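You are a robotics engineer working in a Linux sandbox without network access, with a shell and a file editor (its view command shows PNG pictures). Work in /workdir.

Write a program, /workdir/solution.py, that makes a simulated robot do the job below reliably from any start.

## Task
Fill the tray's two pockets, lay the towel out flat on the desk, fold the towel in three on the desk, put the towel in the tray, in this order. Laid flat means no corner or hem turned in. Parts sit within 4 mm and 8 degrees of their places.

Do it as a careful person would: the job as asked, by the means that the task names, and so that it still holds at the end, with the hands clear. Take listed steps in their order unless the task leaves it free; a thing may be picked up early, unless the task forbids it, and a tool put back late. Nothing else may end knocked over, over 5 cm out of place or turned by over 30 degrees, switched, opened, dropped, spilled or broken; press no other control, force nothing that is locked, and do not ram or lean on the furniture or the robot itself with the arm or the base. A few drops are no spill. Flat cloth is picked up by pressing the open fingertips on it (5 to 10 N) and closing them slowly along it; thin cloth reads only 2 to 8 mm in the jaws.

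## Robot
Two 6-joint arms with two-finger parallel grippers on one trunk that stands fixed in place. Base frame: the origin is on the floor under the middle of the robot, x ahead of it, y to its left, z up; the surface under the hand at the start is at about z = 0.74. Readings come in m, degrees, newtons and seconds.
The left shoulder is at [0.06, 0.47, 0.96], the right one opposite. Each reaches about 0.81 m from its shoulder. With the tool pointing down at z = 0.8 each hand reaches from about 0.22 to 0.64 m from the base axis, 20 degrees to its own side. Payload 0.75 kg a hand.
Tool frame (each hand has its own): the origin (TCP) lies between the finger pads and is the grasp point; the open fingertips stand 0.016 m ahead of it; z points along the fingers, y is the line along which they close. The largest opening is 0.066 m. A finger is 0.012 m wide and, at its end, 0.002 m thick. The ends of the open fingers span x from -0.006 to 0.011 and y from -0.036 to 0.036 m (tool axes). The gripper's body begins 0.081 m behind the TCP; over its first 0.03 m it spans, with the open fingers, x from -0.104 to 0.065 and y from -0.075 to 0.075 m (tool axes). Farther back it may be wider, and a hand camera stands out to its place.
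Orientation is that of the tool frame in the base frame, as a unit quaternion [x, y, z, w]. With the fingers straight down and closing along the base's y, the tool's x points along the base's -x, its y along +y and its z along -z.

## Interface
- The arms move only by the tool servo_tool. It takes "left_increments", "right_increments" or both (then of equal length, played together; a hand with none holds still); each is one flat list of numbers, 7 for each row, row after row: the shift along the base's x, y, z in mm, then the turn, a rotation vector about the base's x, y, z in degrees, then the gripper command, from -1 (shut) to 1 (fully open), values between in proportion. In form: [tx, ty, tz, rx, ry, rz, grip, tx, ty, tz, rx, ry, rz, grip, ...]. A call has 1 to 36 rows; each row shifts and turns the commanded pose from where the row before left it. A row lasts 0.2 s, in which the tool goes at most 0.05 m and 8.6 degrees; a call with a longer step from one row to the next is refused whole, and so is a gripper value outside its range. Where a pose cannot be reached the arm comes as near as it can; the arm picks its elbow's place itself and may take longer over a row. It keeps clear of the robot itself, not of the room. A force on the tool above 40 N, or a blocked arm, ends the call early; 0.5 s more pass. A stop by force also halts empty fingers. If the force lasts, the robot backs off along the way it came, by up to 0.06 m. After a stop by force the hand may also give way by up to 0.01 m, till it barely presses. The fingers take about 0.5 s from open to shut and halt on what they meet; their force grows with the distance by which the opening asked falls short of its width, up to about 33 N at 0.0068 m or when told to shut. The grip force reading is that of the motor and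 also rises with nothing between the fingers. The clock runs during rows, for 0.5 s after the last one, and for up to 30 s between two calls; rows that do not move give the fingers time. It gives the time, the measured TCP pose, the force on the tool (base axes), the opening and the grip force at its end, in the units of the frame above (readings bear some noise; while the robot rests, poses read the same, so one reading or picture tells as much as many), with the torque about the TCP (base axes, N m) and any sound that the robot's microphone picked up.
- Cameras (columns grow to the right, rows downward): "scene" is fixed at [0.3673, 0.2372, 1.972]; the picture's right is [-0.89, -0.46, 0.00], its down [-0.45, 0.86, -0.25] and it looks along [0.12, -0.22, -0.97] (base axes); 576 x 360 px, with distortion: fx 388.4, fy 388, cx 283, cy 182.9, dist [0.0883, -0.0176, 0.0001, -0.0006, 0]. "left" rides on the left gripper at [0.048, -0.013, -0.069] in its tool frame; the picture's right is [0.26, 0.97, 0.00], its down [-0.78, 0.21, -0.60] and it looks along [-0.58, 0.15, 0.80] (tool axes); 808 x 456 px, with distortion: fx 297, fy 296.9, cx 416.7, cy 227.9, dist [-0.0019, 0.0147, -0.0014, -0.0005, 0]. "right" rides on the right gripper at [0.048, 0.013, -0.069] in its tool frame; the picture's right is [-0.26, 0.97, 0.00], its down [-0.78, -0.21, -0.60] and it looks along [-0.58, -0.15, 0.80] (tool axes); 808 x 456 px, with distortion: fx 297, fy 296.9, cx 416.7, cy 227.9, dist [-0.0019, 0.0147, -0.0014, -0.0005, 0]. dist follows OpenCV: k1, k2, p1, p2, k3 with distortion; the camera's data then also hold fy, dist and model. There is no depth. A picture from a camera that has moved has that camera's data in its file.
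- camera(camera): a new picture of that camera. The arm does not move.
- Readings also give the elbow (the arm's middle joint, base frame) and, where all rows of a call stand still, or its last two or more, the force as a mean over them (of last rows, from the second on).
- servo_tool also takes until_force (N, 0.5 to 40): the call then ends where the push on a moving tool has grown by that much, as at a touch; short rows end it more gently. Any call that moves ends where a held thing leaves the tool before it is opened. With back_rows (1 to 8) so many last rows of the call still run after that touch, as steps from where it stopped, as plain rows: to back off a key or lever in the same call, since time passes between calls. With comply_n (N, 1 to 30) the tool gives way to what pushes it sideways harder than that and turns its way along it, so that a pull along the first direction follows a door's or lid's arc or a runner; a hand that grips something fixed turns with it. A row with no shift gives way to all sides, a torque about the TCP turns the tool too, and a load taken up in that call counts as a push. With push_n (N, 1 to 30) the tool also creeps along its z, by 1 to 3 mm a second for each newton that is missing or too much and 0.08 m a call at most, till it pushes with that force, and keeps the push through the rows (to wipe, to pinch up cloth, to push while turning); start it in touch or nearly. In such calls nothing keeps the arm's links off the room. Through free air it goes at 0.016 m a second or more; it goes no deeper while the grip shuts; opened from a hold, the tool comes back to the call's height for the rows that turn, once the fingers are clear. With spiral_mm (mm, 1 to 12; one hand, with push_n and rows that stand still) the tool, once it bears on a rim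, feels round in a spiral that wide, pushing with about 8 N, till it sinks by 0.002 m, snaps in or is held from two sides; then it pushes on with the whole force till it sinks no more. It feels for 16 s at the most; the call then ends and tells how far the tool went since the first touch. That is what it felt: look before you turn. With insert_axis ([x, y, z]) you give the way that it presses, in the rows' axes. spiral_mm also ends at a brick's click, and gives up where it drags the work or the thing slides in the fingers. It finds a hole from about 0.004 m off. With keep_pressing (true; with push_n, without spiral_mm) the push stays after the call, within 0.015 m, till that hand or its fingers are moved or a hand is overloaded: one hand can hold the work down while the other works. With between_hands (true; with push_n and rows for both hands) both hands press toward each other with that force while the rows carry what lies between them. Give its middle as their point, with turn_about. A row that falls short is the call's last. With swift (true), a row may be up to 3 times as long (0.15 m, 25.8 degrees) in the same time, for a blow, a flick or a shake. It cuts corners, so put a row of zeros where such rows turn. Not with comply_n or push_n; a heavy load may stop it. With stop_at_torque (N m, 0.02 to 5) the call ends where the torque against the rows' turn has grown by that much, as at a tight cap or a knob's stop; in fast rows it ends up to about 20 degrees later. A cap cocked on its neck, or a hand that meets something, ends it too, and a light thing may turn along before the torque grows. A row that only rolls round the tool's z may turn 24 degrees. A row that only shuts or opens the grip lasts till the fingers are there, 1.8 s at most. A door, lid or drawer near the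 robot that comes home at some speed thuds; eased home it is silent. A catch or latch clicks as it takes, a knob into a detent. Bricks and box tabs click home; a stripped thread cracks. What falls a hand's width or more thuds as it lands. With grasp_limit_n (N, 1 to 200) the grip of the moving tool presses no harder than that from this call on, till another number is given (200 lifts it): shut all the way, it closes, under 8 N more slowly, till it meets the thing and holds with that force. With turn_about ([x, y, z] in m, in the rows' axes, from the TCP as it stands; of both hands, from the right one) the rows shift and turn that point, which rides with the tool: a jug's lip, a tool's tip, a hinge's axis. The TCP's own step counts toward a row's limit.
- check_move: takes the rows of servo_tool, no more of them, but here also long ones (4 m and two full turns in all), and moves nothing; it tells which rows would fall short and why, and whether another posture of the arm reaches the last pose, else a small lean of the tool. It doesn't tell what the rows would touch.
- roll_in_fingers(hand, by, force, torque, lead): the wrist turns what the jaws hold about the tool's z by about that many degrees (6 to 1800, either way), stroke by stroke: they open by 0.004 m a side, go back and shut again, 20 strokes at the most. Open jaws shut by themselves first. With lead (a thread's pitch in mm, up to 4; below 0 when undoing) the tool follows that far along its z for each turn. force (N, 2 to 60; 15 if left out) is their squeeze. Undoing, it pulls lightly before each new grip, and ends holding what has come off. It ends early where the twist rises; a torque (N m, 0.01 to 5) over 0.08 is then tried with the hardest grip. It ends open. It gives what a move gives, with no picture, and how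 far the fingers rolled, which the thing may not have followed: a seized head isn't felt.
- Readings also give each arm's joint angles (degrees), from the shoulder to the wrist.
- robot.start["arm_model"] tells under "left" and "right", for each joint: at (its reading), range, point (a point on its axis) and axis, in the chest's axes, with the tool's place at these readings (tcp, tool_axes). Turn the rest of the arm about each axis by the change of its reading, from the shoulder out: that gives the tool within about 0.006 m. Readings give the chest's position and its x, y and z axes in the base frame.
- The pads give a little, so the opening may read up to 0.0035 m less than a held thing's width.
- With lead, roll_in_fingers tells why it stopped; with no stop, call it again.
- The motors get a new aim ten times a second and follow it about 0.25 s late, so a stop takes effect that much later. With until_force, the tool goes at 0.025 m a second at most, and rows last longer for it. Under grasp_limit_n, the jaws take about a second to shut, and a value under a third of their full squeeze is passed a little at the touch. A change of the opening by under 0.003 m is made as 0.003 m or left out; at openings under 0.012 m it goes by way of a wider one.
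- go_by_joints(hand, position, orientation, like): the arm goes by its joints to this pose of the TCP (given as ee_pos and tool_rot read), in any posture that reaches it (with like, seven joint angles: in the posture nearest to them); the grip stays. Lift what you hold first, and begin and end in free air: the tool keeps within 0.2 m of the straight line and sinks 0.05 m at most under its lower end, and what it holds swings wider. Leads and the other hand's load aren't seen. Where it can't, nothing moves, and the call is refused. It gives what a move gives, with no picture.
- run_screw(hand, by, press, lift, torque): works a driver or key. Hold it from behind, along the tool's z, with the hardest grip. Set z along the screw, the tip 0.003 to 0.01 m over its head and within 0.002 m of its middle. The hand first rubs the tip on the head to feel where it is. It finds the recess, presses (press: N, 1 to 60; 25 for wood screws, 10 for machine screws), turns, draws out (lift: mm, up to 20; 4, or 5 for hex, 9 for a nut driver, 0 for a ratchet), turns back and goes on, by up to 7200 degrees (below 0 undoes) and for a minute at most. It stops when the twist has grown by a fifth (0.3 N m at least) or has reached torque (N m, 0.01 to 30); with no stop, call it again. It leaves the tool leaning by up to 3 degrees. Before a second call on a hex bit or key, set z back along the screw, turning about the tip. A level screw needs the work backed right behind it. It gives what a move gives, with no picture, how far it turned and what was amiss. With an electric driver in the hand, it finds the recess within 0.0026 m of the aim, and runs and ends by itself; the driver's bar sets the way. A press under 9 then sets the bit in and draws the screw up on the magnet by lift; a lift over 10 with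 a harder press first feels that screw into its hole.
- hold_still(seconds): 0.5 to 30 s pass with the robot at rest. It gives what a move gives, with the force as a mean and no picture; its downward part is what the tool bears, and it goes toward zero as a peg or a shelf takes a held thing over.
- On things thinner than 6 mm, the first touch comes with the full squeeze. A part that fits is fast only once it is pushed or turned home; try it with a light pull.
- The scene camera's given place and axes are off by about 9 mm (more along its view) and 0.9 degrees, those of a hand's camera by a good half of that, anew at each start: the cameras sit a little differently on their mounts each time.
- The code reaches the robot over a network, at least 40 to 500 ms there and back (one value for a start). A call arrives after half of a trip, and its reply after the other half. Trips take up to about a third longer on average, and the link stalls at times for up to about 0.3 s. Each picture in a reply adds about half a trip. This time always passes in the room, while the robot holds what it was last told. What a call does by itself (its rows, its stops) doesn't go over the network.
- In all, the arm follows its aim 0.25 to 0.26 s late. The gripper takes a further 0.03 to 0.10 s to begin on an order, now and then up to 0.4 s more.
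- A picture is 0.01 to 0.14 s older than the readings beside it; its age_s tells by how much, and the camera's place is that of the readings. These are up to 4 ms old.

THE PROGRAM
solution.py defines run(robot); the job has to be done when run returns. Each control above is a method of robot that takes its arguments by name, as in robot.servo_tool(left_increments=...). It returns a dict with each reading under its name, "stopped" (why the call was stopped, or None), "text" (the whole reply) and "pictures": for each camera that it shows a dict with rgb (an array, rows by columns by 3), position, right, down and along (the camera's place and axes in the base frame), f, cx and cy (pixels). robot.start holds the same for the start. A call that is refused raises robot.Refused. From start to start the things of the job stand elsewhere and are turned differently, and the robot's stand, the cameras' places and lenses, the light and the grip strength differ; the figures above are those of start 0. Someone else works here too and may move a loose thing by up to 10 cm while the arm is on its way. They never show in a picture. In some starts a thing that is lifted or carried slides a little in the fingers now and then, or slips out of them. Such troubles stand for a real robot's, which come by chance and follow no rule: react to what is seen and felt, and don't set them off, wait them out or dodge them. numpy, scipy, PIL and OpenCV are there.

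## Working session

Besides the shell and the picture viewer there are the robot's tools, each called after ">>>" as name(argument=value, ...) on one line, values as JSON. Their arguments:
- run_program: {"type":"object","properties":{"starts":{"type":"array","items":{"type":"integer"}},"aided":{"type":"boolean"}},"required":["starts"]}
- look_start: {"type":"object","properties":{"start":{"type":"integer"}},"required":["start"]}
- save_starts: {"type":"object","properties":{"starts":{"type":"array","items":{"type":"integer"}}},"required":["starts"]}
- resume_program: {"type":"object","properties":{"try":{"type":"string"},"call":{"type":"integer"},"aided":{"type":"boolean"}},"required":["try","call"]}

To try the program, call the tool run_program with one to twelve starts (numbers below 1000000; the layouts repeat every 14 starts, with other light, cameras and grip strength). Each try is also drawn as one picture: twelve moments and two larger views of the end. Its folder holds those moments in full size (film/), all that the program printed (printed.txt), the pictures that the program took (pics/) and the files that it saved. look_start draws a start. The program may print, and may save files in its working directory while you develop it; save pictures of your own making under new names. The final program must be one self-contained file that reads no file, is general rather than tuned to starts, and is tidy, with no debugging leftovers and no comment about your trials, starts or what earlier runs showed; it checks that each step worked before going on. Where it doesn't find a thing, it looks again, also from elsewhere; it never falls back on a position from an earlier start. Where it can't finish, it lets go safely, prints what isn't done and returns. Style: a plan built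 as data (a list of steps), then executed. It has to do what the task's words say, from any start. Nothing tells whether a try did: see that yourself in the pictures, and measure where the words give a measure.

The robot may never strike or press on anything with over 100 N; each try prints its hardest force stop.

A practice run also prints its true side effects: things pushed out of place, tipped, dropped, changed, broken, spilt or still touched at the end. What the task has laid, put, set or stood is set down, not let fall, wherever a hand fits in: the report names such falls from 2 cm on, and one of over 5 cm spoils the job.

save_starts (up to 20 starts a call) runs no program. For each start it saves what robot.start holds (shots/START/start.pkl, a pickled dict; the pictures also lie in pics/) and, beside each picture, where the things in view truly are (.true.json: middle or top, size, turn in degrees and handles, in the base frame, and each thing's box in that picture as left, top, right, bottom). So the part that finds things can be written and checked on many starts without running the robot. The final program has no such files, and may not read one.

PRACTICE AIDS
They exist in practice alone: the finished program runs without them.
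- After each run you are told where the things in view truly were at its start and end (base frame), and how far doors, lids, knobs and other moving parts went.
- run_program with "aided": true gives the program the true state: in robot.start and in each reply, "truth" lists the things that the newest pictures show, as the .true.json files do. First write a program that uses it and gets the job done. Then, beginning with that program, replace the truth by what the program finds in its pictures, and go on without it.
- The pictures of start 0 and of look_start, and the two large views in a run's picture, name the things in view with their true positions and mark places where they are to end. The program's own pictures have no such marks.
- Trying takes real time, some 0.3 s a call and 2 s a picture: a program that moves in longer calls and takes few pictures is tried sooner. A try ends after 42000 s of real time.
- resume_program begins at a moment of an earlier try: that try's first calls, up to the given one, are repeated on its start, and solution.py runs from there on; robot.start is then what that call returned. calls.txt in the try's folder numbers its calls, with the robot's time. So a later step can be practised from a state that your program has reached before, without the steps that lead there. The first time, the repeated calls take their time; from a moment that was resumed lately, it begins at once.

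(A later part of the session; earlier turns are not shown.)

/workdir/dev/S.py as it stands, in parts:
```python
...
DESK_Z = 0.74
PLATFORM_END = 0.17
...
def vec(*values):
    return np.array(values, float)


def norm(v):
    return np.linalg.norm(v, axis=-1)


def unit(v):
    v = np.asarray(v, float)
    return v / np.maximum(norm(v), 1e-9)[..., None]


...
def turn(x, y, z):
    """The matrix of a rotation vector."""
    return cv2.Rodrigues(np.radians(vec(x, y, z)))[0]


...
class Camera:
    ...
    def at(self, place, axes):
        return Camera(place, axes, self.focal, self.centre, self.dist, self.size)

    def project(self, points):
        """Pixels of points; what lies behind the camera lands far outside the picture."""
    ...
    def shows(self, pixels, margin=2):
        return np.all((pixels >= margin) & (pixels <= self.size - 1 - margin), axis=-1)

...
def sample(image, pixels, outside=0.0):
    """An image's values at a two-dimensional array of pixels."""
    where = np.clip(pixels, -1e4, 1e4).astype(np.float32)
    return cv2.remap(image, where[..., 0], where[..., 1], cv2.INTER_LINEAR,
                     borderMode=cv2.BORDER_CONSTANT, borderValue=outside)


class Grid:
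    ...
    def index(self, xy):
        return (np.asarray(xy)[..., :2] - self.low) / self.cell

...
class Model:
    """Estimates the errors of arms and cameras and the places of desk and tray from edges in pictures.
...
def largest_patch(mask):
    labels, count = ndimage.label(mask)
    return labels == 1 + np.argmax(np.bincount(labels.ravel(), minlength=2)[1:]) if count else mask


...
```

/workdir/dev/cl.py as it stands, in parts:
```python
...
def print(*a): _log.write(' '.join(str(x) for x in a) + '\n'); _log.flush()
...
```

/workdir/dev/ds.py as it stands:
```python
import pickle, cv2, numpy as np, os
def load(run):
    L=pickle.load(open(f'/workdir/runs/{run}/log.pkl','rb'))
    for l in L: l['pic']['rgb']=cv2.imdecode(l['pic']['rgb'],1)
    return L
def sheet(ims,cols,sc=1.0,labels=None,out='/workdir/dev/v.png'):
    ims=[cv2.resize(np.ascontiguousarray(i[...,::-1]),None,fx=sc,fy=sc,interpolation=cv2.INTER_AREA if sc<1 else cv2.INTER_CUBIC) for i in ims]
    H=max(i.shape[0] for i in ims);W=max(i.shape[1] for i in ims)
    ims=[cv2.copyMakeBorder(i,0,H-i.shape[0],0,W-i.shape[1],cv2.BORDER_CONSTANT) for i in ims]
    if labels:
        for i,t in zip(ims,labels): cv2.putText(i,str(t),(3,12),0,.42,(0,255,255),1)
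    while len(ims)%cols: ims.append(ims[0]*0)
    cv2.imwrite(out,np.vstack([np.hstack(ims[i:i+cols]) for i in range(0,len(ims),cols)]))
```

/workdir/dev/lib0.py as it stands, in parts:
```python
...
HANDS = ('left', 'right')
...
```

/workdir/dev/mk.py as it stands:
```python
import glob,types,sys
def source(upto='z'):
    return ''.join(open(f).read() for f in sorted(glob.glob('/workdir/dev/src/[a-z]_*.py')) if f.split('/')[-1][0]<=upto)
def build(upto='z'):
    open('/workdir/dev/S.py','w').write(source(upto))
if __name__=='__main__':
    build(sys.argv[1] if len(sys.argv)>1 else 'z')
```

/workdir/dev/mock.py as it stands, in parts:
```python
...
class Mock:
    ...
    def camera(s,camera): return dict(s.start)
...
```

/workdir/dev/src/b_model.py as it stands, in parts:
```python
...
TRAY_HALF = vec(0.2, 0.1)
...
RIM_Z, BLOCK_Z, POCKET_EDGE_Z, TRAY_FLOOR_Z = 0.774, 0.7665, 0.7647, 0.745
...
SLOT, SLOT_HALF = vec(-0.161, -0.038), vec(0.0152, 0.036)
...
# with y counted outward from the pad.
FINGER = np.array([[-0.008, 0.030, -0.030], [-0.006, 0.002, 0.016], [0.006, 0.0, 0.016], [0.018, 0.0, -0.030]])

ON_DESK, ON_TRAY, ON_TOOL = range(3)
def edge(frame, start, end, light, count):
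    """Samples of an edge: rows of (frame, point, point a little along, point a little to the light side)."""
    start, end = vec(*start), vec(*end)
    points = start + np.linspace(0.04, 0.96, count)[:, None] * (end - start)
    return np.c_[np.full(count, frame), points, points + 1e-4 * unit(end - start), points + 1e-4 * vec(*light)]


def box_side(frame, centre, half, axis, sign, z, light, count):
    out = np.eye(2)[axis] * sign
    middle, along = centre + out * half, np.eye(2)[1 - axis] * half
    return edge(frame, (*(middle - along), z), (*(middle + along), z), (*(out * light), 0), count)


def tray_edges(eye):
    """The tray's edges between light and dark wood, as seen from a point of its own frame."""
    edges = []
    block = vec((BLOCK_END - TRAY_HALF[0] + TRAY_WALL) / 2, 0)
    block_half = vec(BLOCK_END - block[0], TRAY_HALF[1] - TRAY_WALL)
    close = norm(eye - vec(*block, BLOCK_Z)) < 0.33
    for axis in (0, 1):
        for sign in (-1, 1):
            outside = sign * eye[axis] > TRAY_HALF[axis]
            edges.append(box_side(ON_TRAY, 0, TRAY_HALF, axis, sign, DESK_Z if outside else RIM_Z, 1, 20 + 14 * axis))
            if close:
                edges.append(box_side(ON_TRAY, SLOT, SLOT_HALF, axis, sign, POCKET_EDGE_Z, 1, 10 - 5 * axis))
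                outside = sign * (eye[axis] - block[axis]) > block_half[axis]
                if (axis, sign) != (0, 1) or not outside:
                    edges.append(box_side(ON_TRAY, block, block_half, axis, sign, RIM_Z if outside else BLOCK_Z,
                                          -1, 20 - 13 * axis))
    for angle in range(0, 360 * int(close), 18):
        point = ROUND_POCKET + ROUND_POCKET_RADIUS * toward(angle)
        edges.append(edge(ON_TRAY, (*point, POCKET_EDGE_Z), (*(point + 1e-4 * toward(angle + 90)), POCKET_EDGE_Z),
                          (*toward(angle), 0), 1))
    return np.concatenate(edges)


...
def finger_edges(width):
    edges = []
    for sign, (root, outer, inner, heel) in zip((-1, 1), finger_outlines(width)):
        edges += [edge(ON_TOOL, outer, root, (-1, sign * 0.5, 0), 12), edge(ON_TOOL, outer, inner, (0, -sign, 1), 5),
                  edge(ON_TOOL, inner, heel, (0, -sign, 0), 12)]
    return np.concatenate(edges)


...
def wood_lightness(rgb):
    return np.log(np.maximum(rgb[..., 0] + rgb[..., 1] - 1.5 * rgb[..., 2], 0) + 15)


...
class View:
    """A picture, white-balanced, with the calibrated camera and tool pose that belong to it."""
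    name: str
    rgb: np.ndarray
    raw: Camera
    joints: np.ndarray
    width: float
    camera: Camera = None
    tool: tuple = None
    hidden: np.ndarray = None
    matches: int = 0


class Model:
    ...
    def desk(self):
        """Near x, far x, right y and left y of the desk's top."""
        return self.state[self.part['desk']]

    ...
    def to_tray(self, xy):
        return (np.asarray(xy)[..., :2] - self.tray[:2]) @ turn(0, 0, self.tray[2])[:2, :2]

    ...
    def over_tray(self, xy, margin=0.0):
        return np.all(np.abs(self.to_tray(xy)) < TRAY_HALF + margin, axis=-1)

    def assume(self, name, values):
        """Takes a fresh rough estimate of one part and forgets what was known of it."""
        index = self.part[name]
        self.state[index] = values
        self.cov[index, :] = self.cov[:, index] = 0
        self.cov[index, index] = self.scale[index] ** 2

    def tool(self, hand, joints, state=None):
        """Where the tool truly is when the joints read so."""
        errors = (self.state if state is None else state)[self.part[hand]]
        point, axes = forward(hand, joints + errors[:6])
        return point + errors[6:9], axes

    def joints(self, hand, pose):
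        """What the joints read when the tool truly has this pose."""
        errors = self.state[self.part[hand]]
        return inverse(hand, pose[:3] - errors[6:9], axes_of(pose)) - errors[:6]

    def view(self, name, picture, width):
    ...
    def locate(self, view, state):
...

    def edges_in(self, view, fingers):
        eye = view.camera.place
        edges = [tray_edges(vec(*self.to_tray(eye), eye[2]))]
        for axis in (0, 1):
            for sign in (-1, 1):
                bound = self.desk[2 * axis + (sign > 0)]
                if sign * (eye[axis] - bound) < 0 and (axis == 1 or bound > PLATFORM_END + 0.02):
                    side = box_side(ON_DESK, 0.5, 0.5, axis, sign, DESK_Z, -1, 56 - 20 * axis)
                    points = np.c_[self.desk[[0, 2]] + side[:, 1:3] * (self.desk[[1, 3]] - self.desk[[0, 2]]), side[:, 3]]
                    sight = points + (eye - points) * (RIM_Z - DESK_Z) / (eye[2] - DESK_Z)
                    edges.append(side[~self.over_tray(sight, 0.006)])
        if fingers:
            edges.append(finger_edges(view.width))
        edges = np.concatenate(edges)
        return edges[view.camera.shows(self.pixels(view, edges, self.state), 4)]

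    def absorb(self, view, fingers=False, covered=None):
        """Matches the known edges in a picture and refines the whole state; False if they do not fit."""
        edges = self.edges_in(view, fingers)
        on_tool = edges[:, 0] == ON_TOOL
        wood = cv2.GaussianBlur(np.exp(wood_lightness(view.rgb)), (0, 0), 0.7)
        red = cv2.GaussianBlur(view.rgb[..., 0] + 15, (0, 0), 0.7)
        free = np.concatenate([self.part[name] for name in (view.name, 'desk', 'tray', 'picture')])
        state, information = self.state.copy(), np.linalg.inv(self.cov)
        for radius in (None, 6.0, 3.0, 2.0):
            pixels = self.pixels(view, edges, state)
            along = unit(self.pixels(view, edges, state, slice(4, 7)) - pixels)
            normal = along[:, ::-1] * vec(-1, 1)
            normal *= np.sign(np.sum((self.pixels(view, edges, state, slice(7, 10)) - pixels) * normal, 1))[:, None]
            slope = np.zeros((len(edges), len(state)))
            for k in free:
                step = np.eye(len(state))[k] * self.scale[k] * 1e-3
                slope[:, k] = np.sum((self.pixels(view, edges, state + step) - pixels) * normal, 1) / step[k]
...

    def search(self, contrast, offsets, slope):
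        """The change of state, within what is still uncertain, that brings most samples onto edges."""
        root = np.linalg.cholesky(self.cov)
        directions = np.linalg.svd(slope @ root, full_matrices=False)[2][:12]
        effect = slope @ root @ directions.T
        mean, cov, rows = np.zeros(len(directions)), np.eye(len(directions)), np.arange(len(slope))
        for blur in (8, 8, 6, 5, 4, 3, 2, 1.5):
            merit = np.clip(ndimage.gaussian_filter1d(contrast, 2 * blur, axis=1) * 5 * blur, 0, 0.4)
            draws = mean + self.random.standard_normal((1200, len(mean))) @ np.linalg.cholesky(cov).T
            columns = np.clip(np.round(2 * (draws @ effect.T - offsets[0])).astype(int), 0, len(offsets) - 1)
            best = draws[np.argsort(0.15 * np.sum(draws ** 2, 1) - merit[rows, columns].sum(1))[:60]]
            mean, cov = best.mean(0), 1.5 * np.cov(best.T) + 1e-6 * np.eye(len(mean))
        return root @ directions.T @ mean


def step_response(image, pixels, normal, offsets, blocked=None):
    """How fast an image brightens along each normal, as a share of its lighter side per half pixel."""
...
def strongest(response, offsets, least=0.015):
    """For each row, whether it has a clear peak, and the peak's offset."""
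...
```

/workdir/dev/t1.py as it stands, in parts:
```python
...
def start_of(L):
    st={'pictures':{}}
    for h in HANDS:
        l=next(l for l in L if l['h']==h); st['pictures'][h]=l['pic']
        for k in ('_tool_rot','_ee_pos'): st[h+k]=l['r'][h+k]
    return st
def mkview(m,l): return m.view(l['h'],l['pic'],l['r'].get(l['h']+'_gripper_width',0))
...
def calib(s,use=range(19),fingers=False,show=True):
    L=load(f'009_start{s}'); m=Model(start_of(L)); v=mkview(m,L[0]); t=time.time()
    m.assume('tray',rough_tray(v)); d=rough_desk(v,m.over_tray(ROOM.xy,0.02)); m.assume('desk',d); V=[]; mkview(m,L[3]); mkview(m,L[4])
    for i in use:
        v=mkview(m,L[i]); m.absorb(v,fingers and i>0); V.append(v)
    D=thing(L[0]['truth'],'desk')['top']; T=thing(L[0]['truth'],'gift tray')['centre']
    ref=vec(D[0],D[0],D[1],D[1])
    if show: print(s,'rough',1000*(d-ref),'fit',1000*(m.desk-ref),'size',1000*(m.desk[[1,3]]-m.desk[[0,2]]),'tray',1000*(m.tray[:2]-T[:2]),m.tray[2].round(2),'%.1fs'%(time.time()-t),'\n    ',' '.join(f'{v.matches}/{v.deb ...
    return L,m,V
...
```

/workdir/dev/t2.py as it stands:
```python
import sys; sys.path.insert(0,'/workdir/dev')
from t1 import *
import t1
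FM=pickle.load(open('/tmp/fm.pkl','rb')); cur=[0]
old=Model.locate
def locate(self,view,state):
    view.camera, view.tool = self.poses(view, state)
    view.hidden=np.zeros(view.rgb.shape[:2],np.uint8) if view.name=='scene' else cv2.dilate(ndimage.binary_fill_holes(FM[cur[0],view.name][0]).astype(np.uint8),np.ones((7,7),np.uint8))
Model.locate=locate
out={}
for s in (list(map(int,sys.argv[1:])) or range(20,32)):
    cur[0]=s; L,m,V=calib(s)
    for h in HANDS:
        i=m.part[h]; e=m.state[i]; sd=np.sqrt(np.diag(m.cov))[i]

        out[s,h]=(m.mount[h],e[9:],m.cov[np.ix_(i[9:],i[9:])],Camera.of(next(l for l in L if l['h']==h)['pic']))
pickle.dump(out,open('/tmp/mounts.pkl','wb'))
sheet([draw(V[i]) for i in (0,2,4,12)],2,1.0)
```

View /workdir/dev/v.png

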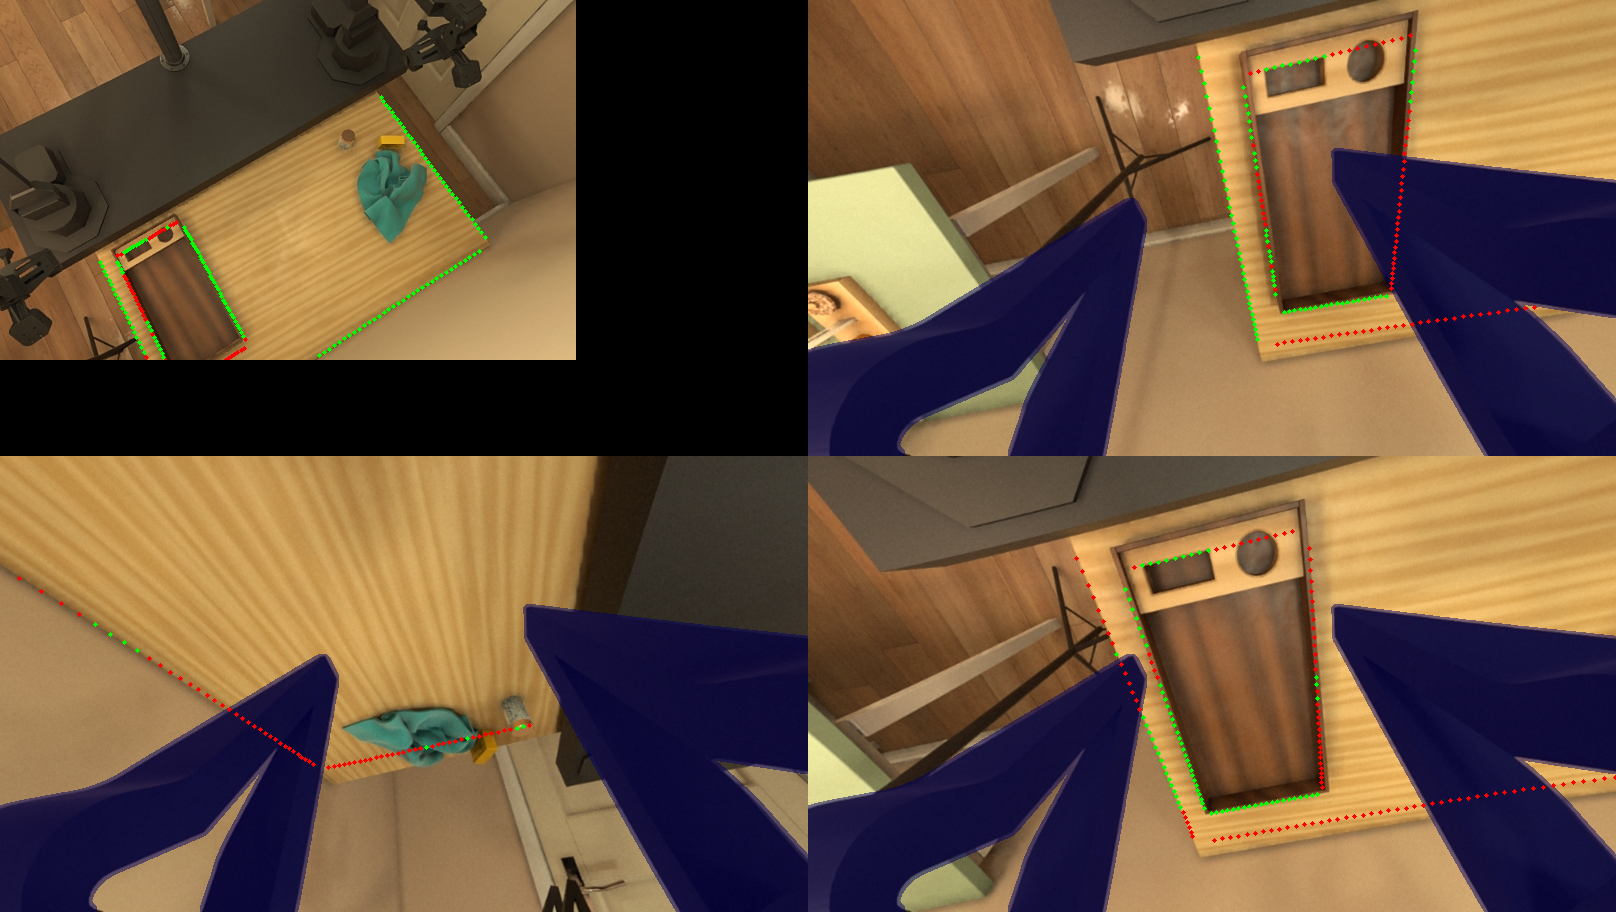

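```bash
cd /workdir; python3 - <<'E'
s=open('dev/src/b_model.py').read()
old=s[s.index("    close = norm(eye"):s.index("    for angle in range(0, 360")]
new='''    close = norm(eye - vec(*block, BLOCK_Z)) < 0.5
    for axis in (0, 1):
        for sign in (-1, 1):
            outside = sign * eye[axis] > TRAY_HALF[axis]
            edges.append(box_side(ON_TRAY, 0, TRAY_HALF, axis, sign, DESK_Z if outside else RIM_Z, 1, 20 + 14 * axis))
            outside = sign * (eye[axis] - block[axis]) > block_half[axis]
            if (axis, sign) == (0, 1):
                edges.append(box_side(ON_TRAY, block, block_half, axis, sign, BLOCK_Z, -1, 20))
            elif close:
                edges.append(box_side(ON_TRAY, block, block_half, axis, sign, RIM_Z if outside else BLOCK_Z,
                                      -1, 20 - 13 * axis))
            if close:
                edges.append(box_side(ON_TRAY, SLOT, SLOT_HALF, axis, sign, POCKET_EDGE_Z, 1, 10 - 5 * axis))
'''
s=s.replace(old,new)
s=s.replace("for radius in (None, 6.0, 3.0, 2.0):","for radius in (None, 6.0, 3.0, 2.0) if view.name in HANDS else (3.0, 2.0, 2.0):")
open('dev/src/b_model.py','w').write(s)
E
sed -i 's/^sheet.*/sheet([draw(V[i]) for i in (0,2,4,8,10,12)],2,1.0)/' dev/t2.py; python3 dev/t2.py 20 21 23 24 25 26 27 28 29 31 30 22| cut -c1-230
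```

```text
20 rough [-279.  317. -498.  490.] fit [-290.75  304.98 -494.36  497.14] size [595.73 991.5 ] tray [7.55 0.19] 0.0 4.7s 
     304/312 65/74 196/234 81/82 53/68 38/38 46/46 37/37 65/93 93/98 159/163 146/163 260/272 87/106 227/229 66/74 170/179 116/121 164/175
21 rough [-289.  287. -522.  466.] fit [-289.    293.3  -503.76  487.21] size [582.3  990.97] tray [-3.86 -9.11] 0.05 4.7s 
     234/256 51/52 213/233 57/57 50/57 29/30 38/40 38/38 73/105 101/109 143/159 127/142 249/266 94/101 229/235 45/45 148/158 74/74 129/149
23 rough [-291.  293. -486.  494.] fit [-299.22  296.56 -494.1   496.76] size [595.78 990.86] tray [-0.83  0.63] 0.02 4.3s 
     228/264 59/65 206/240 76/76 62/74 32/35 49/51 39/39 69/97 116/126 163/167 148/165 257/273 97/110 222/233 67/67 180/190 93/101 172/181
24 rough [-299.  281. -502.  470.] fit [-297.81  296.82 -495.75  493.37] size [594.63 989.11] tray [ 0.59 -1.26] 0.04 4.8s 
     235/275 57/62 199/258 79/82 67/76 36/37 48/52 40/40 57/89 97/121 161/165 144/156 263/277 95/107 226/234 68/73 193/205 94/106 178/194
25 rough [-267.  305. -498.  470.] fit [-289.44  305.67 -501.22  489.43] size [595.12 990.65] tray [ 8.74 -6.9 ] 0.01 4.7s 
     294/312 67/71 202/249 87/92 55/67 35/43 46/46 37/37 78/104 185/194 164/180 154/163 246/265 94/104 217/229 70/70 181/194 108/119 168/184
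26 rough [-319.  289. -498.  482.] fit [-318.99  298.1  -497.05  494.15] size [617.1 991.2] tray [ 0.47 -2.11] 0.04 4.3s 
     236/256 53/53 189/220 61/61 38/49 22/27 46/47 33/36 83/93 137/142 132/152 139/146 248/269 90/96 229/235 69/69 145/147 86/92 146/152
27 rough [-305.  283. -500.  476.] fit [-300.45  296.1  -496.12  495.23] size [596.55 991.35] tray [-2.22 -1.52] 0.03 4.5s 
     238/274 15/15 204/236 86/87 57/65 29/35 65/65 39/40 140/160 185/201 175/198 155/162 240/259 111/133 223/243 95/103 206/217 81/84 196/218
28 rough [-305.  287. -492.  496.] fit [-299.68  296.04 -494.22  498.54] size [595.72 992.76] tray [-1.38  0.44] 0.02 4.0s 
     302/312 15/17 144/185 94/99 53/68 35/35 50/50 34/34 135/166 83/92 158/162 152/158 243/264 154/171 219/228 82/82 175/178 118/123 156/165
29 rough [-299.  289. -486.  490.] fit [-298.58  296.68 -494.05  497.1 ] size [595.26 991.15] tray [-0.17  0.52] 0.05 4.1s 
     240/263 65/68 234/250 82/84 51/65 35/40 46/49 32/36 59/88 127/137 165/179 153/166 263/277 92/103 223/245 65/69 187/212 100/114 171/193
31 rough [-299.  305. -514.  478.] fit [-294.79  301.19 -501.32  490.2 ] size [595.98 991.52] tray [ 3.59 -6.5 ] 0.01 4.3s 
     235/256 61/61 204/236 84/87 61/70 36/39 46/48 36/36 84/108 184/195 171/177 147/162 252/261 89/104 229/229 61/61 190/197 87/94 161/163
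30 rough [-295.  309. -498.  494.] fit [-294.04  302.85 -499.21  491.84] size [596.89 991.05] tray [ 4.22 -4.45] 0.01 4.0s 
     236/249 63/67 204/245 80/81 51/67 33/41 44/46 38/38 104/118 187/197 170/175 147/167 260/267 96/116 229/229 67/73 184/189 113/120 168/172
22 rough [-265.  319. -506.  478.] fit [-265.    307.05 -500.55  489.23] size [572.04 989.78] tray [ 9.32 -6.06] -0.01 4.5s 
     180/201 53/53 226/246 60/63 36/54 27/31 38/39 38/39 85/118 92/103 147/165 120/149 261/271 83/95 237/244 55/56 141/150 89/93 124/146
```

View /workdir/dev/v.png

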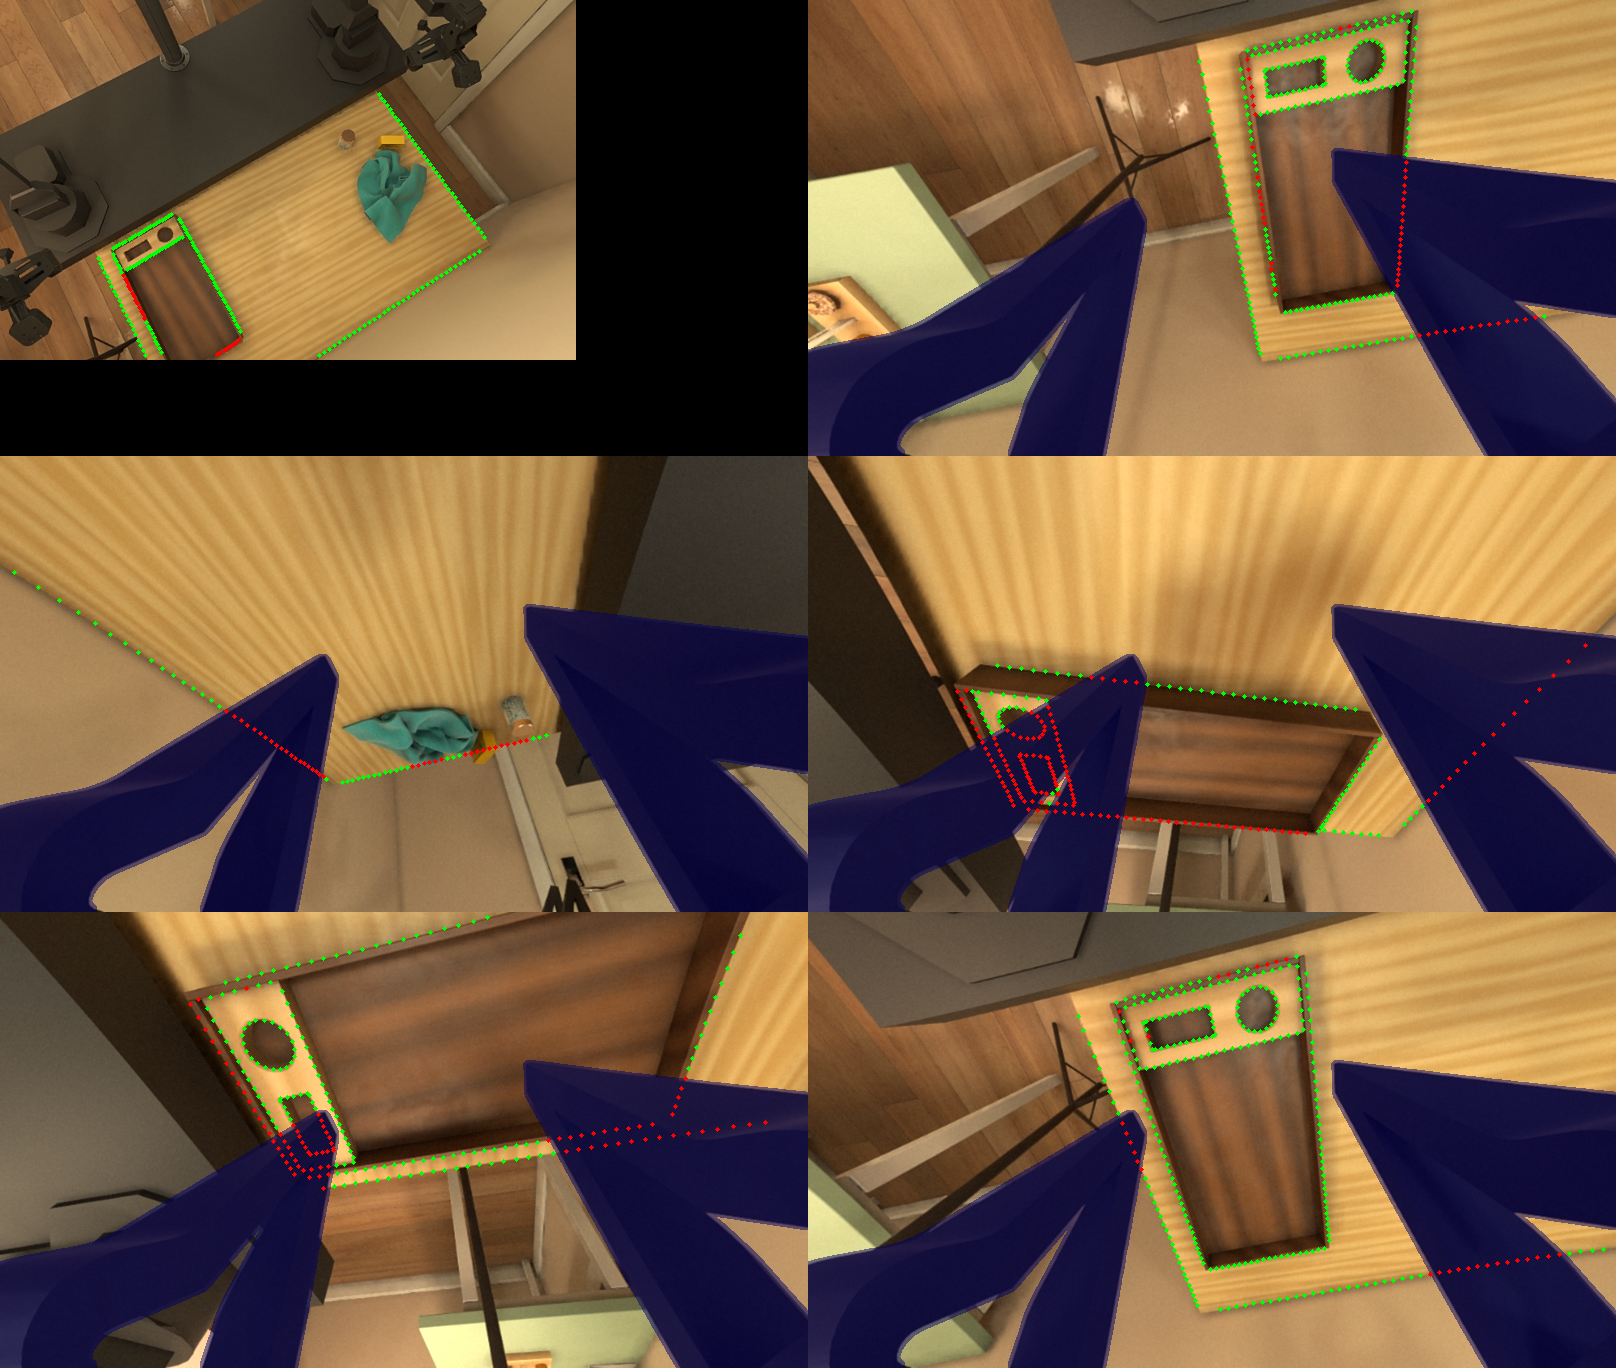

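```bash
cd /workdir; python3 dev/t2.py >/dev/null; cat > /tmp/a.py <<'E'
import sys; sys.path.insert(0,'/workdir/dev')
from t1 import *
FM=pickle.load(open('/tmp/fm.pkl','rb')); MT=pickle.load(open('/tmp/mounts.pkl','rb'))
keys=list(FM); obs={}
for k in keys:
    mask,mx=FM[k]; lab,n=ndimage.label(mask); o={}
    for side,sel in ((-1,lambda x:x<400),(1,lambda x:x>400)):
        m=mask.copy(); m[:, (400 if side<0 else 0):(808 if side<0 else 400)]=0; m=ndimage.binary_fill_holes(largest_patch(m))
        c=max(cv2.findContours(m.astype(np.uint8),cv2.RETR_EXTERNAL,cv2.CHAIN_APPROX_NONE)[0],key=len)[:,0].astype(float)
        hull=cv2.convexHull(c.astype(np.int32)); d=np.array([abs(cv2.pointPolygonTest(hull,(x,y),True)) for x,y in c])
        c=c[(d<2.5)&(c[:,0]>3)&(c[:,0]<804)&(c[:,1]<452)]
        tip=c[np.argmax(c@vec(-side*1.0,-0.6))]; c=c[norm(c-tip)<260]
        keep=(norm(c-tip)<45)|(np.arange(len(c))%8==0); o[side]=c[keep][::2]
    obs[k]=o
def cam(k,e):
    (pl,mo),_,_,c=MT[k]; return c.at(pl+e[3:],mo@turn(*e[:3]))
def dist(px,c):
    D=[]
    for a,b,lo,hi in ((px[1],px[0],0,9),(px[1],px[2],0,1),(px[2],px[3],0,9)):
        t=np.clip((c-a)@(b-a)/((b-a)@(b-a)),lo,hi); D.append(norm(c-a-t[:,None]*(b-a)))
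    D=np.min(D,0); poly=np.array([px[1]+9*(px[0]-px[1]),px[1],px[2],px[2]+9*(px[3]-px[2])],np.float32)
    return D*np.array([1 if cv2.pointPolygonTest(poly,(x,y),False)>0 else -1 for x,y in c])-0.5
def Fof(x): return np.array([[x[0],x[1],-0.02],x[2:5],x[5:8],[x[8],x[9],-0.02]])
Ls={k:np.linalg.cholesky(MT[k][2]) for k in keys}
def one(k,F,z):
    c=cam(k,MT[k][1]+Ls[k]@z)
    return np.r_[np.concatenate([dist(c.project((F+[0,.033,0])*[1,s,1]),obs[k][s]) for s in (-1,1)])*0.5,z]
def res(x): return np.concatenate([one(k,Fof(x[:10]/1e3),x[10+6*i:16+6*i]) for i,k in enumerate(keys)])
from scipy.sparse import lil_matrix
x0=np.r_[20,30,5,2,16,-6,0,16,-15,0,np.zeros(6*len(keys))]
n=[len(one(k,Fof(x0/1e3),np.zeros(6))) for k in keys]; S=lil_matrix((sum(n),len(x0))); S[:,:10]=1
for i,a in enumerate(np.cumsum([0]+n[:-1])): S[a:a+n[i],10+6*i:16+6*i]=1
o=optimize.least_squares(res,x0,jac_sparsity=S,loss='soft_l1',max_nfev=60,diff_step=None,x_scale='jac',tr_options=dict(atol=1e-10,btol=1e-10))
print(Fof(o.x[:10]/1e3)*1e3,np.median(np.abs(o.fun))*2, o.x[10:].reshape(-1,6).std(0),o.x[10:].reshape(-1,6).mean(0))
for i,k in enumerate(keys):
    z=o.x[10+6*i:16+6*i]; r=one(k,Fof(o.x[:10]/1e3),z)[:-6]*2; print(k,'rms %.2f'%r.std(),Ls[k][:3]@z,1e3*Ls[k][3:]@z)
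E
python3 /tmp/a.py
```

```text
[[ 16.79  16.23 -20.  ]
 [  9.57   0.25  15.49]
 [ -0.18  -0.11  14.68]
 [-12.37   3.19 -20.  ]] 0.25362327963249 [0.45 0.62 0.36 1.27 1.01 0.78] [-0.01 -0.04  0.03  0.07 -0.23  0.03]
(20, 'left') rms 0.36 [-0.03  0.22 -0.25] [ 0.33 -0.81 -1.88]
(20, 'right') rms 0.32 [-0.01 -0.34  0.45] [-0.02  0.54 -1.18]
(21, 'left') rms 0.31 [0.01 0.03 0.02] [-0.29 -0.38 -1.1 ]
(21, 'right') rms 0.34 [ 0.03 -0.15  0.2 ] [-0.4   0.36 -0.14]
(22, 'left') rms 0.39 [ 0.02  0.11 -0.16] [-0.65  0.64 -0.4 ]
(22, 'right') rms 0.32 [-0.06 -0.15  0.21] [0.66 0.14 0.69]
(23, 'left') rms 0.36 [-0.02  0.5  -0.67] [ 0.64 -0.79 -0.35]
(23, 'right') rms 0.30 [ 0.04  0.18 -0.2 ] [-0.36 -0.58 -1.07]
(24, 'left') rms 0.32 [ 0.    0.3  -0.55] [0.31 0.38 0.52]
(24, 'right') rms 0.35 [-0.03 -0.14  0.2 ] [0.58 0.14 2.43]
(25, 'left') rms 0.35 [-0.04 -0.01  0.06] [ 0.18 -0.56 -0.43]
(25, 'right') rms 0.35 [ 0.03 -0.03  0.08] [-0.72 -0.49 -2.42]
(26, 'left') rms 0.34 [ 0.07  0.03 -0.09] [-0.87  0.69  1.3 ]
(26, 'right') rms 0.36 [ 0.05 -0.2   0.26] [-0.67  0.22  0.87]
(27, 'left') rms 0.33 [-0.01  0.02  0.01] [ 0.47 -0.23 -0.69]
(27, 'right') rms 0.34 [ 0.02 -0.08  0.1 ] [-0.19  0.13 -0.33]
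(28, 'left') rms 0.35 [-0.02  0.2  -0.21] [ 0.26 -1.27 -0.62]
(28, 'right') rms 0.32 [-0.03 -0.41  0.5 ] [ 0.04  1.03 -1.83]
(29, 'left') rms 0.37 [ 0.    0.29 -0.37] [ 0.18 -0.54  1.63]
(29, 'right') rms 0.31 [-0.01 -0.3   0.42] [0.02 0.24 2.38]
(30, 'left') rms 0.42 [-0.03 -0.12  0.15] [0.78 0.31 0.21]
(30, 'right') rms 0.46 [ 0.   -0.15  0.17] [-0.55  0.57  1.2 ]
(31, 'left') rms 0.35 [-0.03  0.14 -0.18] [ 0.85 -0.39 -0.43]
(31, 'right') rms 0.36 [ 0.02 -0.24  0.37] [-0.18 -0.44 -0.42]
```

```bash
cd /workdir; python3 - <<'E'
s=open('dev/src/b_model.py').read()
s=s.replace("FINGER = np.array([[-0.008, 0.030, -0.030], [-0.006, 0.002, 0.016], [0.006, 0.0, 0.016], [0.018, 0.0, -0.030]])",
"FINGER = np.array([[16.8, 16.2, -20.0], [9.6, 0.25, 15.5], [-0.2, -0.1, 14.7], [-12.4, 3.2, -20.0]]) / 1000")
s=s.replace('''        edges += [edge(ON_TOOL, outer, root, (-1, sign * 0.5, 0), 12), edge(ON_TOOL, outer, inner, (0, -sign, 1), 5),
                  edge(ON_TOOL, inner, heel, (0, -sign, 0), 12)]''','''        edges += [edge(ON_TOOL, outer, root, (1, 0, 0), 12), edge(ON_TOOL, outer, inner, (0, 0, 1), 5),
                  edge(ON_TOOL, inner, heel, (-1, -sign, 0), 12)]''')
i=s.index("    def edges_in"); j=s.index("    def search")
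s=s[:i]+'''    def room_edges(self, eye):
        """The edges of the tray and those of the desk that neither tray nor platform hides."""
        edges = [tray_edges(vec(*self.to_tray(eye), eye[2]))]
        low, span = self.desk[[0, 2]], self.desk[[1, 3]] - self.desk[[0, 2]]
        for axis in (0, 1):
            for sign in (-1, 1):
                bound = self.desk[2 * axis + (sign > 0)]
                if sign * (eye[axis] - bound) < 0 and (axis == 1 or bound > PLATFORM_END + 0.02):
                    side = box_side(ON_DESK, 0.5, 0.5, axis, sign, DESK_Z, -1, 56 - 20 * axis)
                    points = np.c_[low + side[:, 1:3] * span, side[:, 3]]
                    sight = points + (eye - points) * (RIM_Z - DESK_Z) / (eye[2] - DESK_Z)
                    edges.append(side[~self.over_tray(sight, 0.006)])
        return np.concatenate(edges)

    def fit_fingers(self, view):
        return self.fit(view, finger_edges(view.width), view.rgb[..., 0] + 15, lambda: 0 * view.hidden)

    def fit_room(self, view, covered=0):
        return self.fit(view, self.room_edges(view.camera.place), np.exp(wood_lightness(view.rgb)),
                        lambda: view.hidden | covered)

    def fit(self, view, edges, image, blocked):
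        """Matches known edges in a picture and refines the whole state; False if they do not fit."""
        edges = edges[view.camera.shows(self.pixels(view, edges, self.state), 4)]
        if len(edges) < 20:
            return False
        image = cv2.GaussianBlur(image, (0, 0), 0.7)
        free = np.concatenate([self.part[name] for name in (view.name, 'desk', 'tray', 'picture')])
        state, information = self.state.copy(), np.linalg.inv(self.cov)
        for radius in (None, 6.0, 3.0, 2.0) if view.name in HANDS else (3.0, 2.0, 2.0):
            pixels = self.pixels(view, edges, state)
            normal = unit(self.pixels(view, edges, state, slice(4, 7)) - pixels)[:, ::-1] * vec(-1, 1)
            normal *= np.sign(np.sum((self.pixels(view, edges, state, slice(7, 10)) - pixels) * normal, 1))[:, None]
            slope = np.zeros((len(edges), len(state)))
            for k in free:
                step = np.eye(len(state))[k] * self.scale[k] * 1e-3
                slope[:, k] = np.sum((self.pixels(view, edges, state + step) - pixels) * normal, 1) / step[k]
            offsets = np.arange(-(radius or 70) - 2, (radius or 70) + 2.1, 0.5)
            contrast = step_response(image, pixels, normal, offsets, blocked())
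            if radius is None:
                state += self.search(contrast, offsets, slope)
            else:
                found, shifts = strongest(contrast[:, 4:-4], offsets[4:-4])
                change = np.zeros(len(state))
                for _ in range(5):
                    misses = shifts - slope @ change
                    weights = 0.7 * found / (1 + (misses / (0.35 * radius)) ** 2)
                    updated = information + slope.T @ (slope * weights[:, None])
                    change = np.linalg.solve(updated, slope.T @ (weights * shifts) - information @ (state - self.state))
                state += change
            self.locate(view, state)
        usable = view.camera.shows(pixels) & (sample(blocked(), pixels[None])[0] == 0)
        matches = np.sum(usable & found & (np.abs(misses) < 1))
        view.debug = (pixels, found, misses, usable, matches)
        if matches < max(15, 0.55 * usable.sum()):
            self.locate(view, self.state)
            return False
        self.state, self.cov = state, np.linalg.inv(updated)
        self.assume('picture', 0.0)
        return True

'''+s[j:]
s=s.replace("    matches: int = 0\n","")
open('dev/src/b_model.py','w').write(s)
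s=open('dev/t1.py').read()
s=s.replace("v=mkview(m,L[i]); m.absorb(v,fingers and i>0); V.append(v)","""v=mkview(m,L[i]); v.debug=([],[],[],np.zeros(0),0); v.f=''
        if 0<len(V)<7: ok=m.fit_fingers(v); v.f='(%d%s)'%(v.debug[4],'' if ok else '!')
        v.ok=m.fit_room(v); V.append(v)""").replace("f'{v.matches}/{v.debug[3].sum()}'","f'{v.f}{v.debug[4]}/{v.debug[3].sum():.0f}'+'!'*(not v.ok)")
open('dev/t1.py','w').write(s)
E
cat > /tmp/a.py <<'E'
import sys; sys.path.insert(0,'/workdir/dev')
from t1 import *
test={'left':[vec(.3,.3,.8,-30,0,0),vec(.62,.28,.76,-60,15,-5),vec(.34,0,.8,-110,0,0),vec(.62,.14,.76,-90,0,-12)],'right':[vec(.3,-.35,.8,90,0,0),vec(.33,.05,.76,60,10,12),vec(.62,-.14,.76,90,0,12)]}
for s in range(20,32):
    L,m,V=calib(s)
    for use in ((0,1,2,3,12,9,4,11,10),(0,1,2,3,12,9,4)):
        _,m2,_=calib(s,use,show=False); off=vec(*(m2.tray-m.tray)[:2],0)
        print('     ',len(use),*[(1000*(m2.tool(h,m.joints(h,p))[0]-off-p[:3])).round(1) for h in HANDS for p in test[h]])
E
python3 /tmp/a.py | sed 's/  */ /g'
```

```text
20 rough [-279. 317. -498. 490.] fit [-290.62 305.11 -494.4 496.24] size [595.73 990.65] tray [7.66 0.16] -0.0 3.9s 
 303/312 (58)62/62 (57)194/230 (58)80/80 (55)53/68 (53)38/38 (58)46/47 37/37 66/93 87/88 157/163 149/161 259/271 88/105 227/229 65/72 169/182 112/114 162/173
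 9 [-0.7 0.6 -0.5] [-0.7 0. -0.4] [-1.2 0.4 -0.5] [-22.3 11.2 -0.3] [-0.4 -0.2 -0. ] [-0.1 -0.3 -0.5] [-22.3 -12. -0.4]
 7 [0.5 0.3 0.1] [0.8 0.1 1.1] [0.5 0.2 1. ] [-20.7 11.2 1.4] [ 0.2 0.3 -0.3] [-0.2 0.4 -0.4] [-22.3 -11.5 -0.3]
21 rough [-289. 287. -522. 466.] fit [-289. 293.31 -503.55 487.31] size [582.31 990.86] tray [-3.85 -8.92] 0.05 3.7s 
 233/256 (58)47/47 (57)206/227 (58)57/57 (55)51/57 (47)26/27 (58)38/40 38/38 70/100 97/105 141/157 123/141 244/262 94/101 229/235 43/44 137/148 63/64 124/136
 9 [ 0.9 1. -0.5] [ 1.1 -0.3 -0.2] [ 0.3 0.8 -0.2] [-25.9 13.2 0. ] [-0.4 0.2 0.1] [-0.1 0.1 -0. ] [-34.7 -18. 0.2]
 7 [0.5 0.9 0.5] [0.8 0.9 0.8] [1.2 0.9 0.8] [-25.6 14.2 1. ] [-0.1 0.6 0.5] [-0.2 0.6 0.8] [-34.6 -17.2 1.1]
22 rough [-265. 319. -506. 478.] fit [-265. 306.78 -500.71 490.1 ] size [571.77 990.81] tray [ 8.98 -6.13] 0.0 3.8s 
 179/201 (56)51/51 (53)224/244 (58)60/60 (52)38/54 (51)27/30 (58)37/38 38/38 81/112 93/104 147/163 120/148 257/266 84/93 234/242 54/55 133/144 83/84 121/135
 9 [ 0. 0.2 -0.3] [ 0. 1. -0.8] [ 0.7 0.3 -0.7] [-19.5 11.3 -0.8] [ 0.1 -0.7 0.4] [-0.7 -0.5 0.9] [-28.1 -14.4 1.1]
 7 [-0.7 0.6 0.4] [-0.8 1.3 -0.5] [-0.1 0.7 -0.5] [-20.4 11.6 -0.7] [ 0.2 -0.3 0.5] [-1.6 0.1 1.4] [-28.5 -13.4 1.7]
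23 rough [-291. 293. -486. 494.] fit [-299.44 296.36 -494. 496.23] size [595.8 990.23] tray [-1.07 0.7 ] 0.03 3.8s 
 228/264 (58)59/59 (56)205/236 (58)76/76 (55)61/72 (51)33/35 (58)48/51 39/39 66/94 111/121 159/164 150/164 255/272 97/110 223/233 68/68 179/191 93/99 172/180
 9 [ 0.1 0.1 -0.2] [-0.1 -0.2 -0.3] [-0.3 0.1 -0.3] [-31.8 16.1 -0.1] [-0.7 0.3 -0. ] [ 0.1 0.3 -0.1] [-23.7 -11.9 0.1]
 7 [0.6 0.6 0.2] [ 0.4 1.3 -0.2] [ 1. 0.8 -0.1] [-31.1 17.6 0. ] [-1. 0.3 0.4] [0. 0. 0.2] [-23.8 -11.8 0.4]
24 rough [-299. 281. -502. 470.] fit [-298.28 296.57 -495.72 493.63] size [594.85 989.35] tray [ 0.14 -1.15] 0.02 3.3s 
 234/275 (56)58/61 (53)200/252 (58)78/80 (51)69/74 (55)36/38 (58)38/53 39/39 65/88 101/118 159/163 133/155 262/277 95/107 226/234 68/71 182/197 97/108 176/189
 9 [ 0.1 -1.6 -0.6] [ 0.1 -1.3 -0.7] [ 0. -1.6 -0.8] [-29. 13.5 -0.5] [ 0.6 -0.7 -0.2] [ 0. -0.6 0.2] [-27. -14.3 0.5]
 7 [ 0.9 -4.7 -0.3] [ 0.9 -4.3 -0.3] [ 1.2 -4.6 -0.3] [-28.1 10.5 -0. ] [ 1.3 0.8 -0.5] [-1.1 0.9 -0.1] [-27.6 -12.1 0.3]
25 rough [-267. 305. -498. 470.] fit [-289.18 305.63 -500.86 489.03] size [594.81 989.9 ] tray [ 8.93 -6.61] 0.02 3.9s 
 294/312 (56)67/67 (58)200/247 (58)85/88 (56)54/66 (53)33/39 (58)45/47 36/36 75/99 181/191 157/176 154/162 245/265 92/102 216/228 69/69 170/182 104/110 164/171
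 9 [-0.9 0.7 -1.1] [-0.7 0.7 -1.2] [-0.3 0.7 -1.2] [-18.6 10.2 -1.1] [ 0.4 0.5 -0.2] [1. 0.4 0.4] [-27.9 -14.5 0.8]
 7 [-1.1 1.5 -1.4] [-1.1 0.8 -1.7] [-1.4 1.4 -1.6] [-19.5 10.3 -1.6] [-1.1 0.3 0.1] [ 0.1 -0.1 -0.3] [-29. -14.6 -0.1]
26 rough [-319. 289. -498. 482.] fit [-318.99 298.13 -496.61 495.36] size [617.12 991.97] tray [ 0.52 -1.79] 0.06 3.8s 
 236/256 (56)51/51 (57)186/219 (57)61/61 (51)37/47 (39)21/26 (58)45/47 33/36 62/84 136/140 140/149 138/144 250/269 88/96 227/233 68/68 132/135 84/86 132/136
 9 [ 0.1 -0.8 -0.7] [-0. 0. -0.7] [ 0.2 -0.7 -0.7] [-27.7 14.4 -0.5] [ 0.5 -0.1 -0.2] [-0.6 -0. 0.2] [-30.6 -15.3 0.6]
 7 [-0.7 -0.5 0.3] [-0.7 -0.4 0.9] [-1.3 -0.5 0.9] [-28.8 14. 1.2] [ 0.4 0.1 -0. ] [-1.2 0.2 0.5] [-30.9 -14.6 0.9]
27 rough [-305. 283. -500. 476.] fit [-300.71 295.82 -496.15 494.77] size [596.53 990.92] tray [-2.44 -1.52] 0.03 3.4s 
 237/273 (57)11/11! (56)202/228 (56)87/88 (56)56/65 (46)29/35 (58)67/67 39/39 129/155 182/198 174/196 155/161 240/259 110/130 221/241 92/100 203/215 79/80 195/215
 9 [-1.3 2. -0. ] [-1.3 1.1 -1.1] [-1.6 1.6 -1.2] [-32. 17.3 -1.3] [ 0.1 -0.2 -0.1] [ 0.9 -0.3 -0.1] [-31.2 -16.8 0.3]
 7 [-2.2 2. -0.1] [-2.5 -0.2 -2. ] [-4. 1.5 -2.2] [-33.8 16.2 -2.5] [0.1 0.3 0. ] [ 0.7 0.1 -0.1] [-31.4 -16.2 0.2]
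28 rough [-305. 287. -492. 496.] fit [-299.99 295.81 -494.02 498.06] size [595.81 992.08] tray [-1.65 0.69] 0.01 3.8s 
 302/312 (58)14/14! (56)141/182 (58)92/93 (56)52/67 (54)34/34 (58)50/50 34/35 132/164 78/86 158/162 149/157 244/264 153/170 219/228 82/82 174/177 115/120 156/164
 9 [-0.8 0.5 -1. ] [-0.6 0. -0.6] [-1.1 0.2 -0.7] [-31.9 16. -0.4] [-0.9 -0.4 0.5] [ 0.7 -0.7 -0.2] [-29.1 -15.9 -0.2]
 7 [ 0.8 0.1 -0.4] [1.1 0.6 1.1] [1.4 0.1 1. ] [-29.9 16.6 1.5] [-0.6 -0.6 0.7] [ 0.9 -0.9 0.1] [-28.8 -16.1 0.2]
29 rough [-299. 289. -486. 490.] fit [-298.7 296.58 -494.12 497.07] size [595.28 991.19] tray [-0.26 0.46] 0.06 3.8s 
 240/263 (53)64/64 (54)235/251 (58)82/84 (56)53/66 (49)34/39 (58)47/50 31/36 56/86 124/134 160/175 153/164 263/276 94/103 223/245 63/69 179/207 97/112 168/187
 9 [-0.2 -0.7 -0.4] [-0.2 -0.9 -0.3] [-0.6 -0.7 -0.3] [-28.2 13.7 -0. ] [0.7 0.1 0.1] [-0.6 0.2 0.4] [-33.9 -16.2 0.8]
 7 [ 0.7 -0.6 0.2] [ 0.8 -0.5 0.7] [ 0.6 -0.5 0.8] [-27.1 14. 1.2] [0.6 0.7 0.6] [-1.3 0.9 1.1] [-34.2 -15. 1.5]
30 rough [-295. 309. -498. 494.] fit [-294.26 302.62 -498.92 492.07] size [596.89 990.99] tray [ 4.04 -4.17] 0.03 4.0s 
 236/249 (58)61/61 (55)204/235 (58)80/80 (55)51/67 (50)35/40 (58)43/43 38/38 96/116 185/194 170/173 149/166 262/266 96/115 228/228 67/73 176/181 111/118 158/159
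 9 [-0.3 1.6 0.3] [-0.2 1.6 -0.1] [ 0.2 1.6 -0. ] [-28.7 16.4 0. ] [-1.2 0.2 0.3] [ 0.2 0. -0.6] [-29.8 -16.2 -0.6]
 7 [-0.4 2.9 0.4] [-0.5 3.5 -0.5] [ 0.4 3. -0.4] [-28.9 18.4 -0.5] [-1. 0.5 0.7] [ 1.2 0.1 -0.1] [-29.3 -16.1 0. ]
31 rough [-299. 305. -514. 478.] fit [-294.84 301.12 -501.17 489.81] size [595.96 990.98] tray [ 3.49 -6.37] 0.03 3.6s 
 234/256 (57)60/60 (56)200/226 (58)85/87 (56)64/69 (46)36/38 (58)46/49 36/36 83/104 181/192 171/174 149/161 250/260 87/101 228/228 60/60 176/183 85/93 159/160
 9 [-0.3 1.1 -0.7] [-0.3 1. -0.9] [-0.1 1.1 -0.9] [-25.3 13.9 -0.8] [ 0.1 -0.2 -0.3] [ 0.3 -0.3 -0.4] [-23.1 -12.9 -0.1]
 7 [-0.8 2. -0.8] [-1. 1.8 -1.6] [-1.1 2. -1.6] [-26.3 14.7 -1.6] [0.2 0.5 0. ] [-0.3 0.4 0.2] [-23.4 -11.6 0.5]
```

```bash
cd /workdir
cat > dev/t3.py <<'E'
import sys; sys.path.insert(0,'/workdir/dev')
from t1 import *
import os
def cached(s):
    f=f'/tmp/cal{s}.pkl'
    L=load(f'009_start{s}')
    if not os.path.exists(f):
        _,m,V=calib(s,show=False); pickle.dump((m.state,m.cov,m.gain),open(f,'wb'))
    m=Model(start_of(L)); m.state,m.cov,m.gain=pickle.load(open(f,'rb'))
    return L,m
def u8(x): return np.clip(x,0,255).astype(np.uint8)
E
cat > /tmp/a.py <<'E'
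import sys; sys.path.insert(0,'/workdir/dev')
from t3 import *
ims=[]
for s in (20,25,29,30):
    L,m=cached(s)
    for tag in ('jarLhigh','jarRhover','jarRlift','jarover','jarcheck'):
        l=next(l for l in L if l['tag']==tag); v=mkview(m,l); rgb=v.rgb[:380,220:600]; b=cv2.GaussianBlur(rgb,(0,0),1); ims.append(u8(rgb))
    for tag in ('jarLhigh','jarRhover','jarRlift','jarover','jarcheck'):
        if s in (20,29): continue
        l=next(l for l in L if l['tag']==tag); v=mkview(m,l); rgb=v.rgb[:380,220:600]; b=cv2.GaussianBlur(rgb,(0,0),1)
        R,G,B=np.moveaxis(b,-1,0); y=(2*G-R-B)/(R+G+B+10); ims.append(u8(np.dstack([128+y*1500]*3)))
sheet(ims,5,0.8)
E
python3 /tmp/a.py
```

```text
(no output)
```

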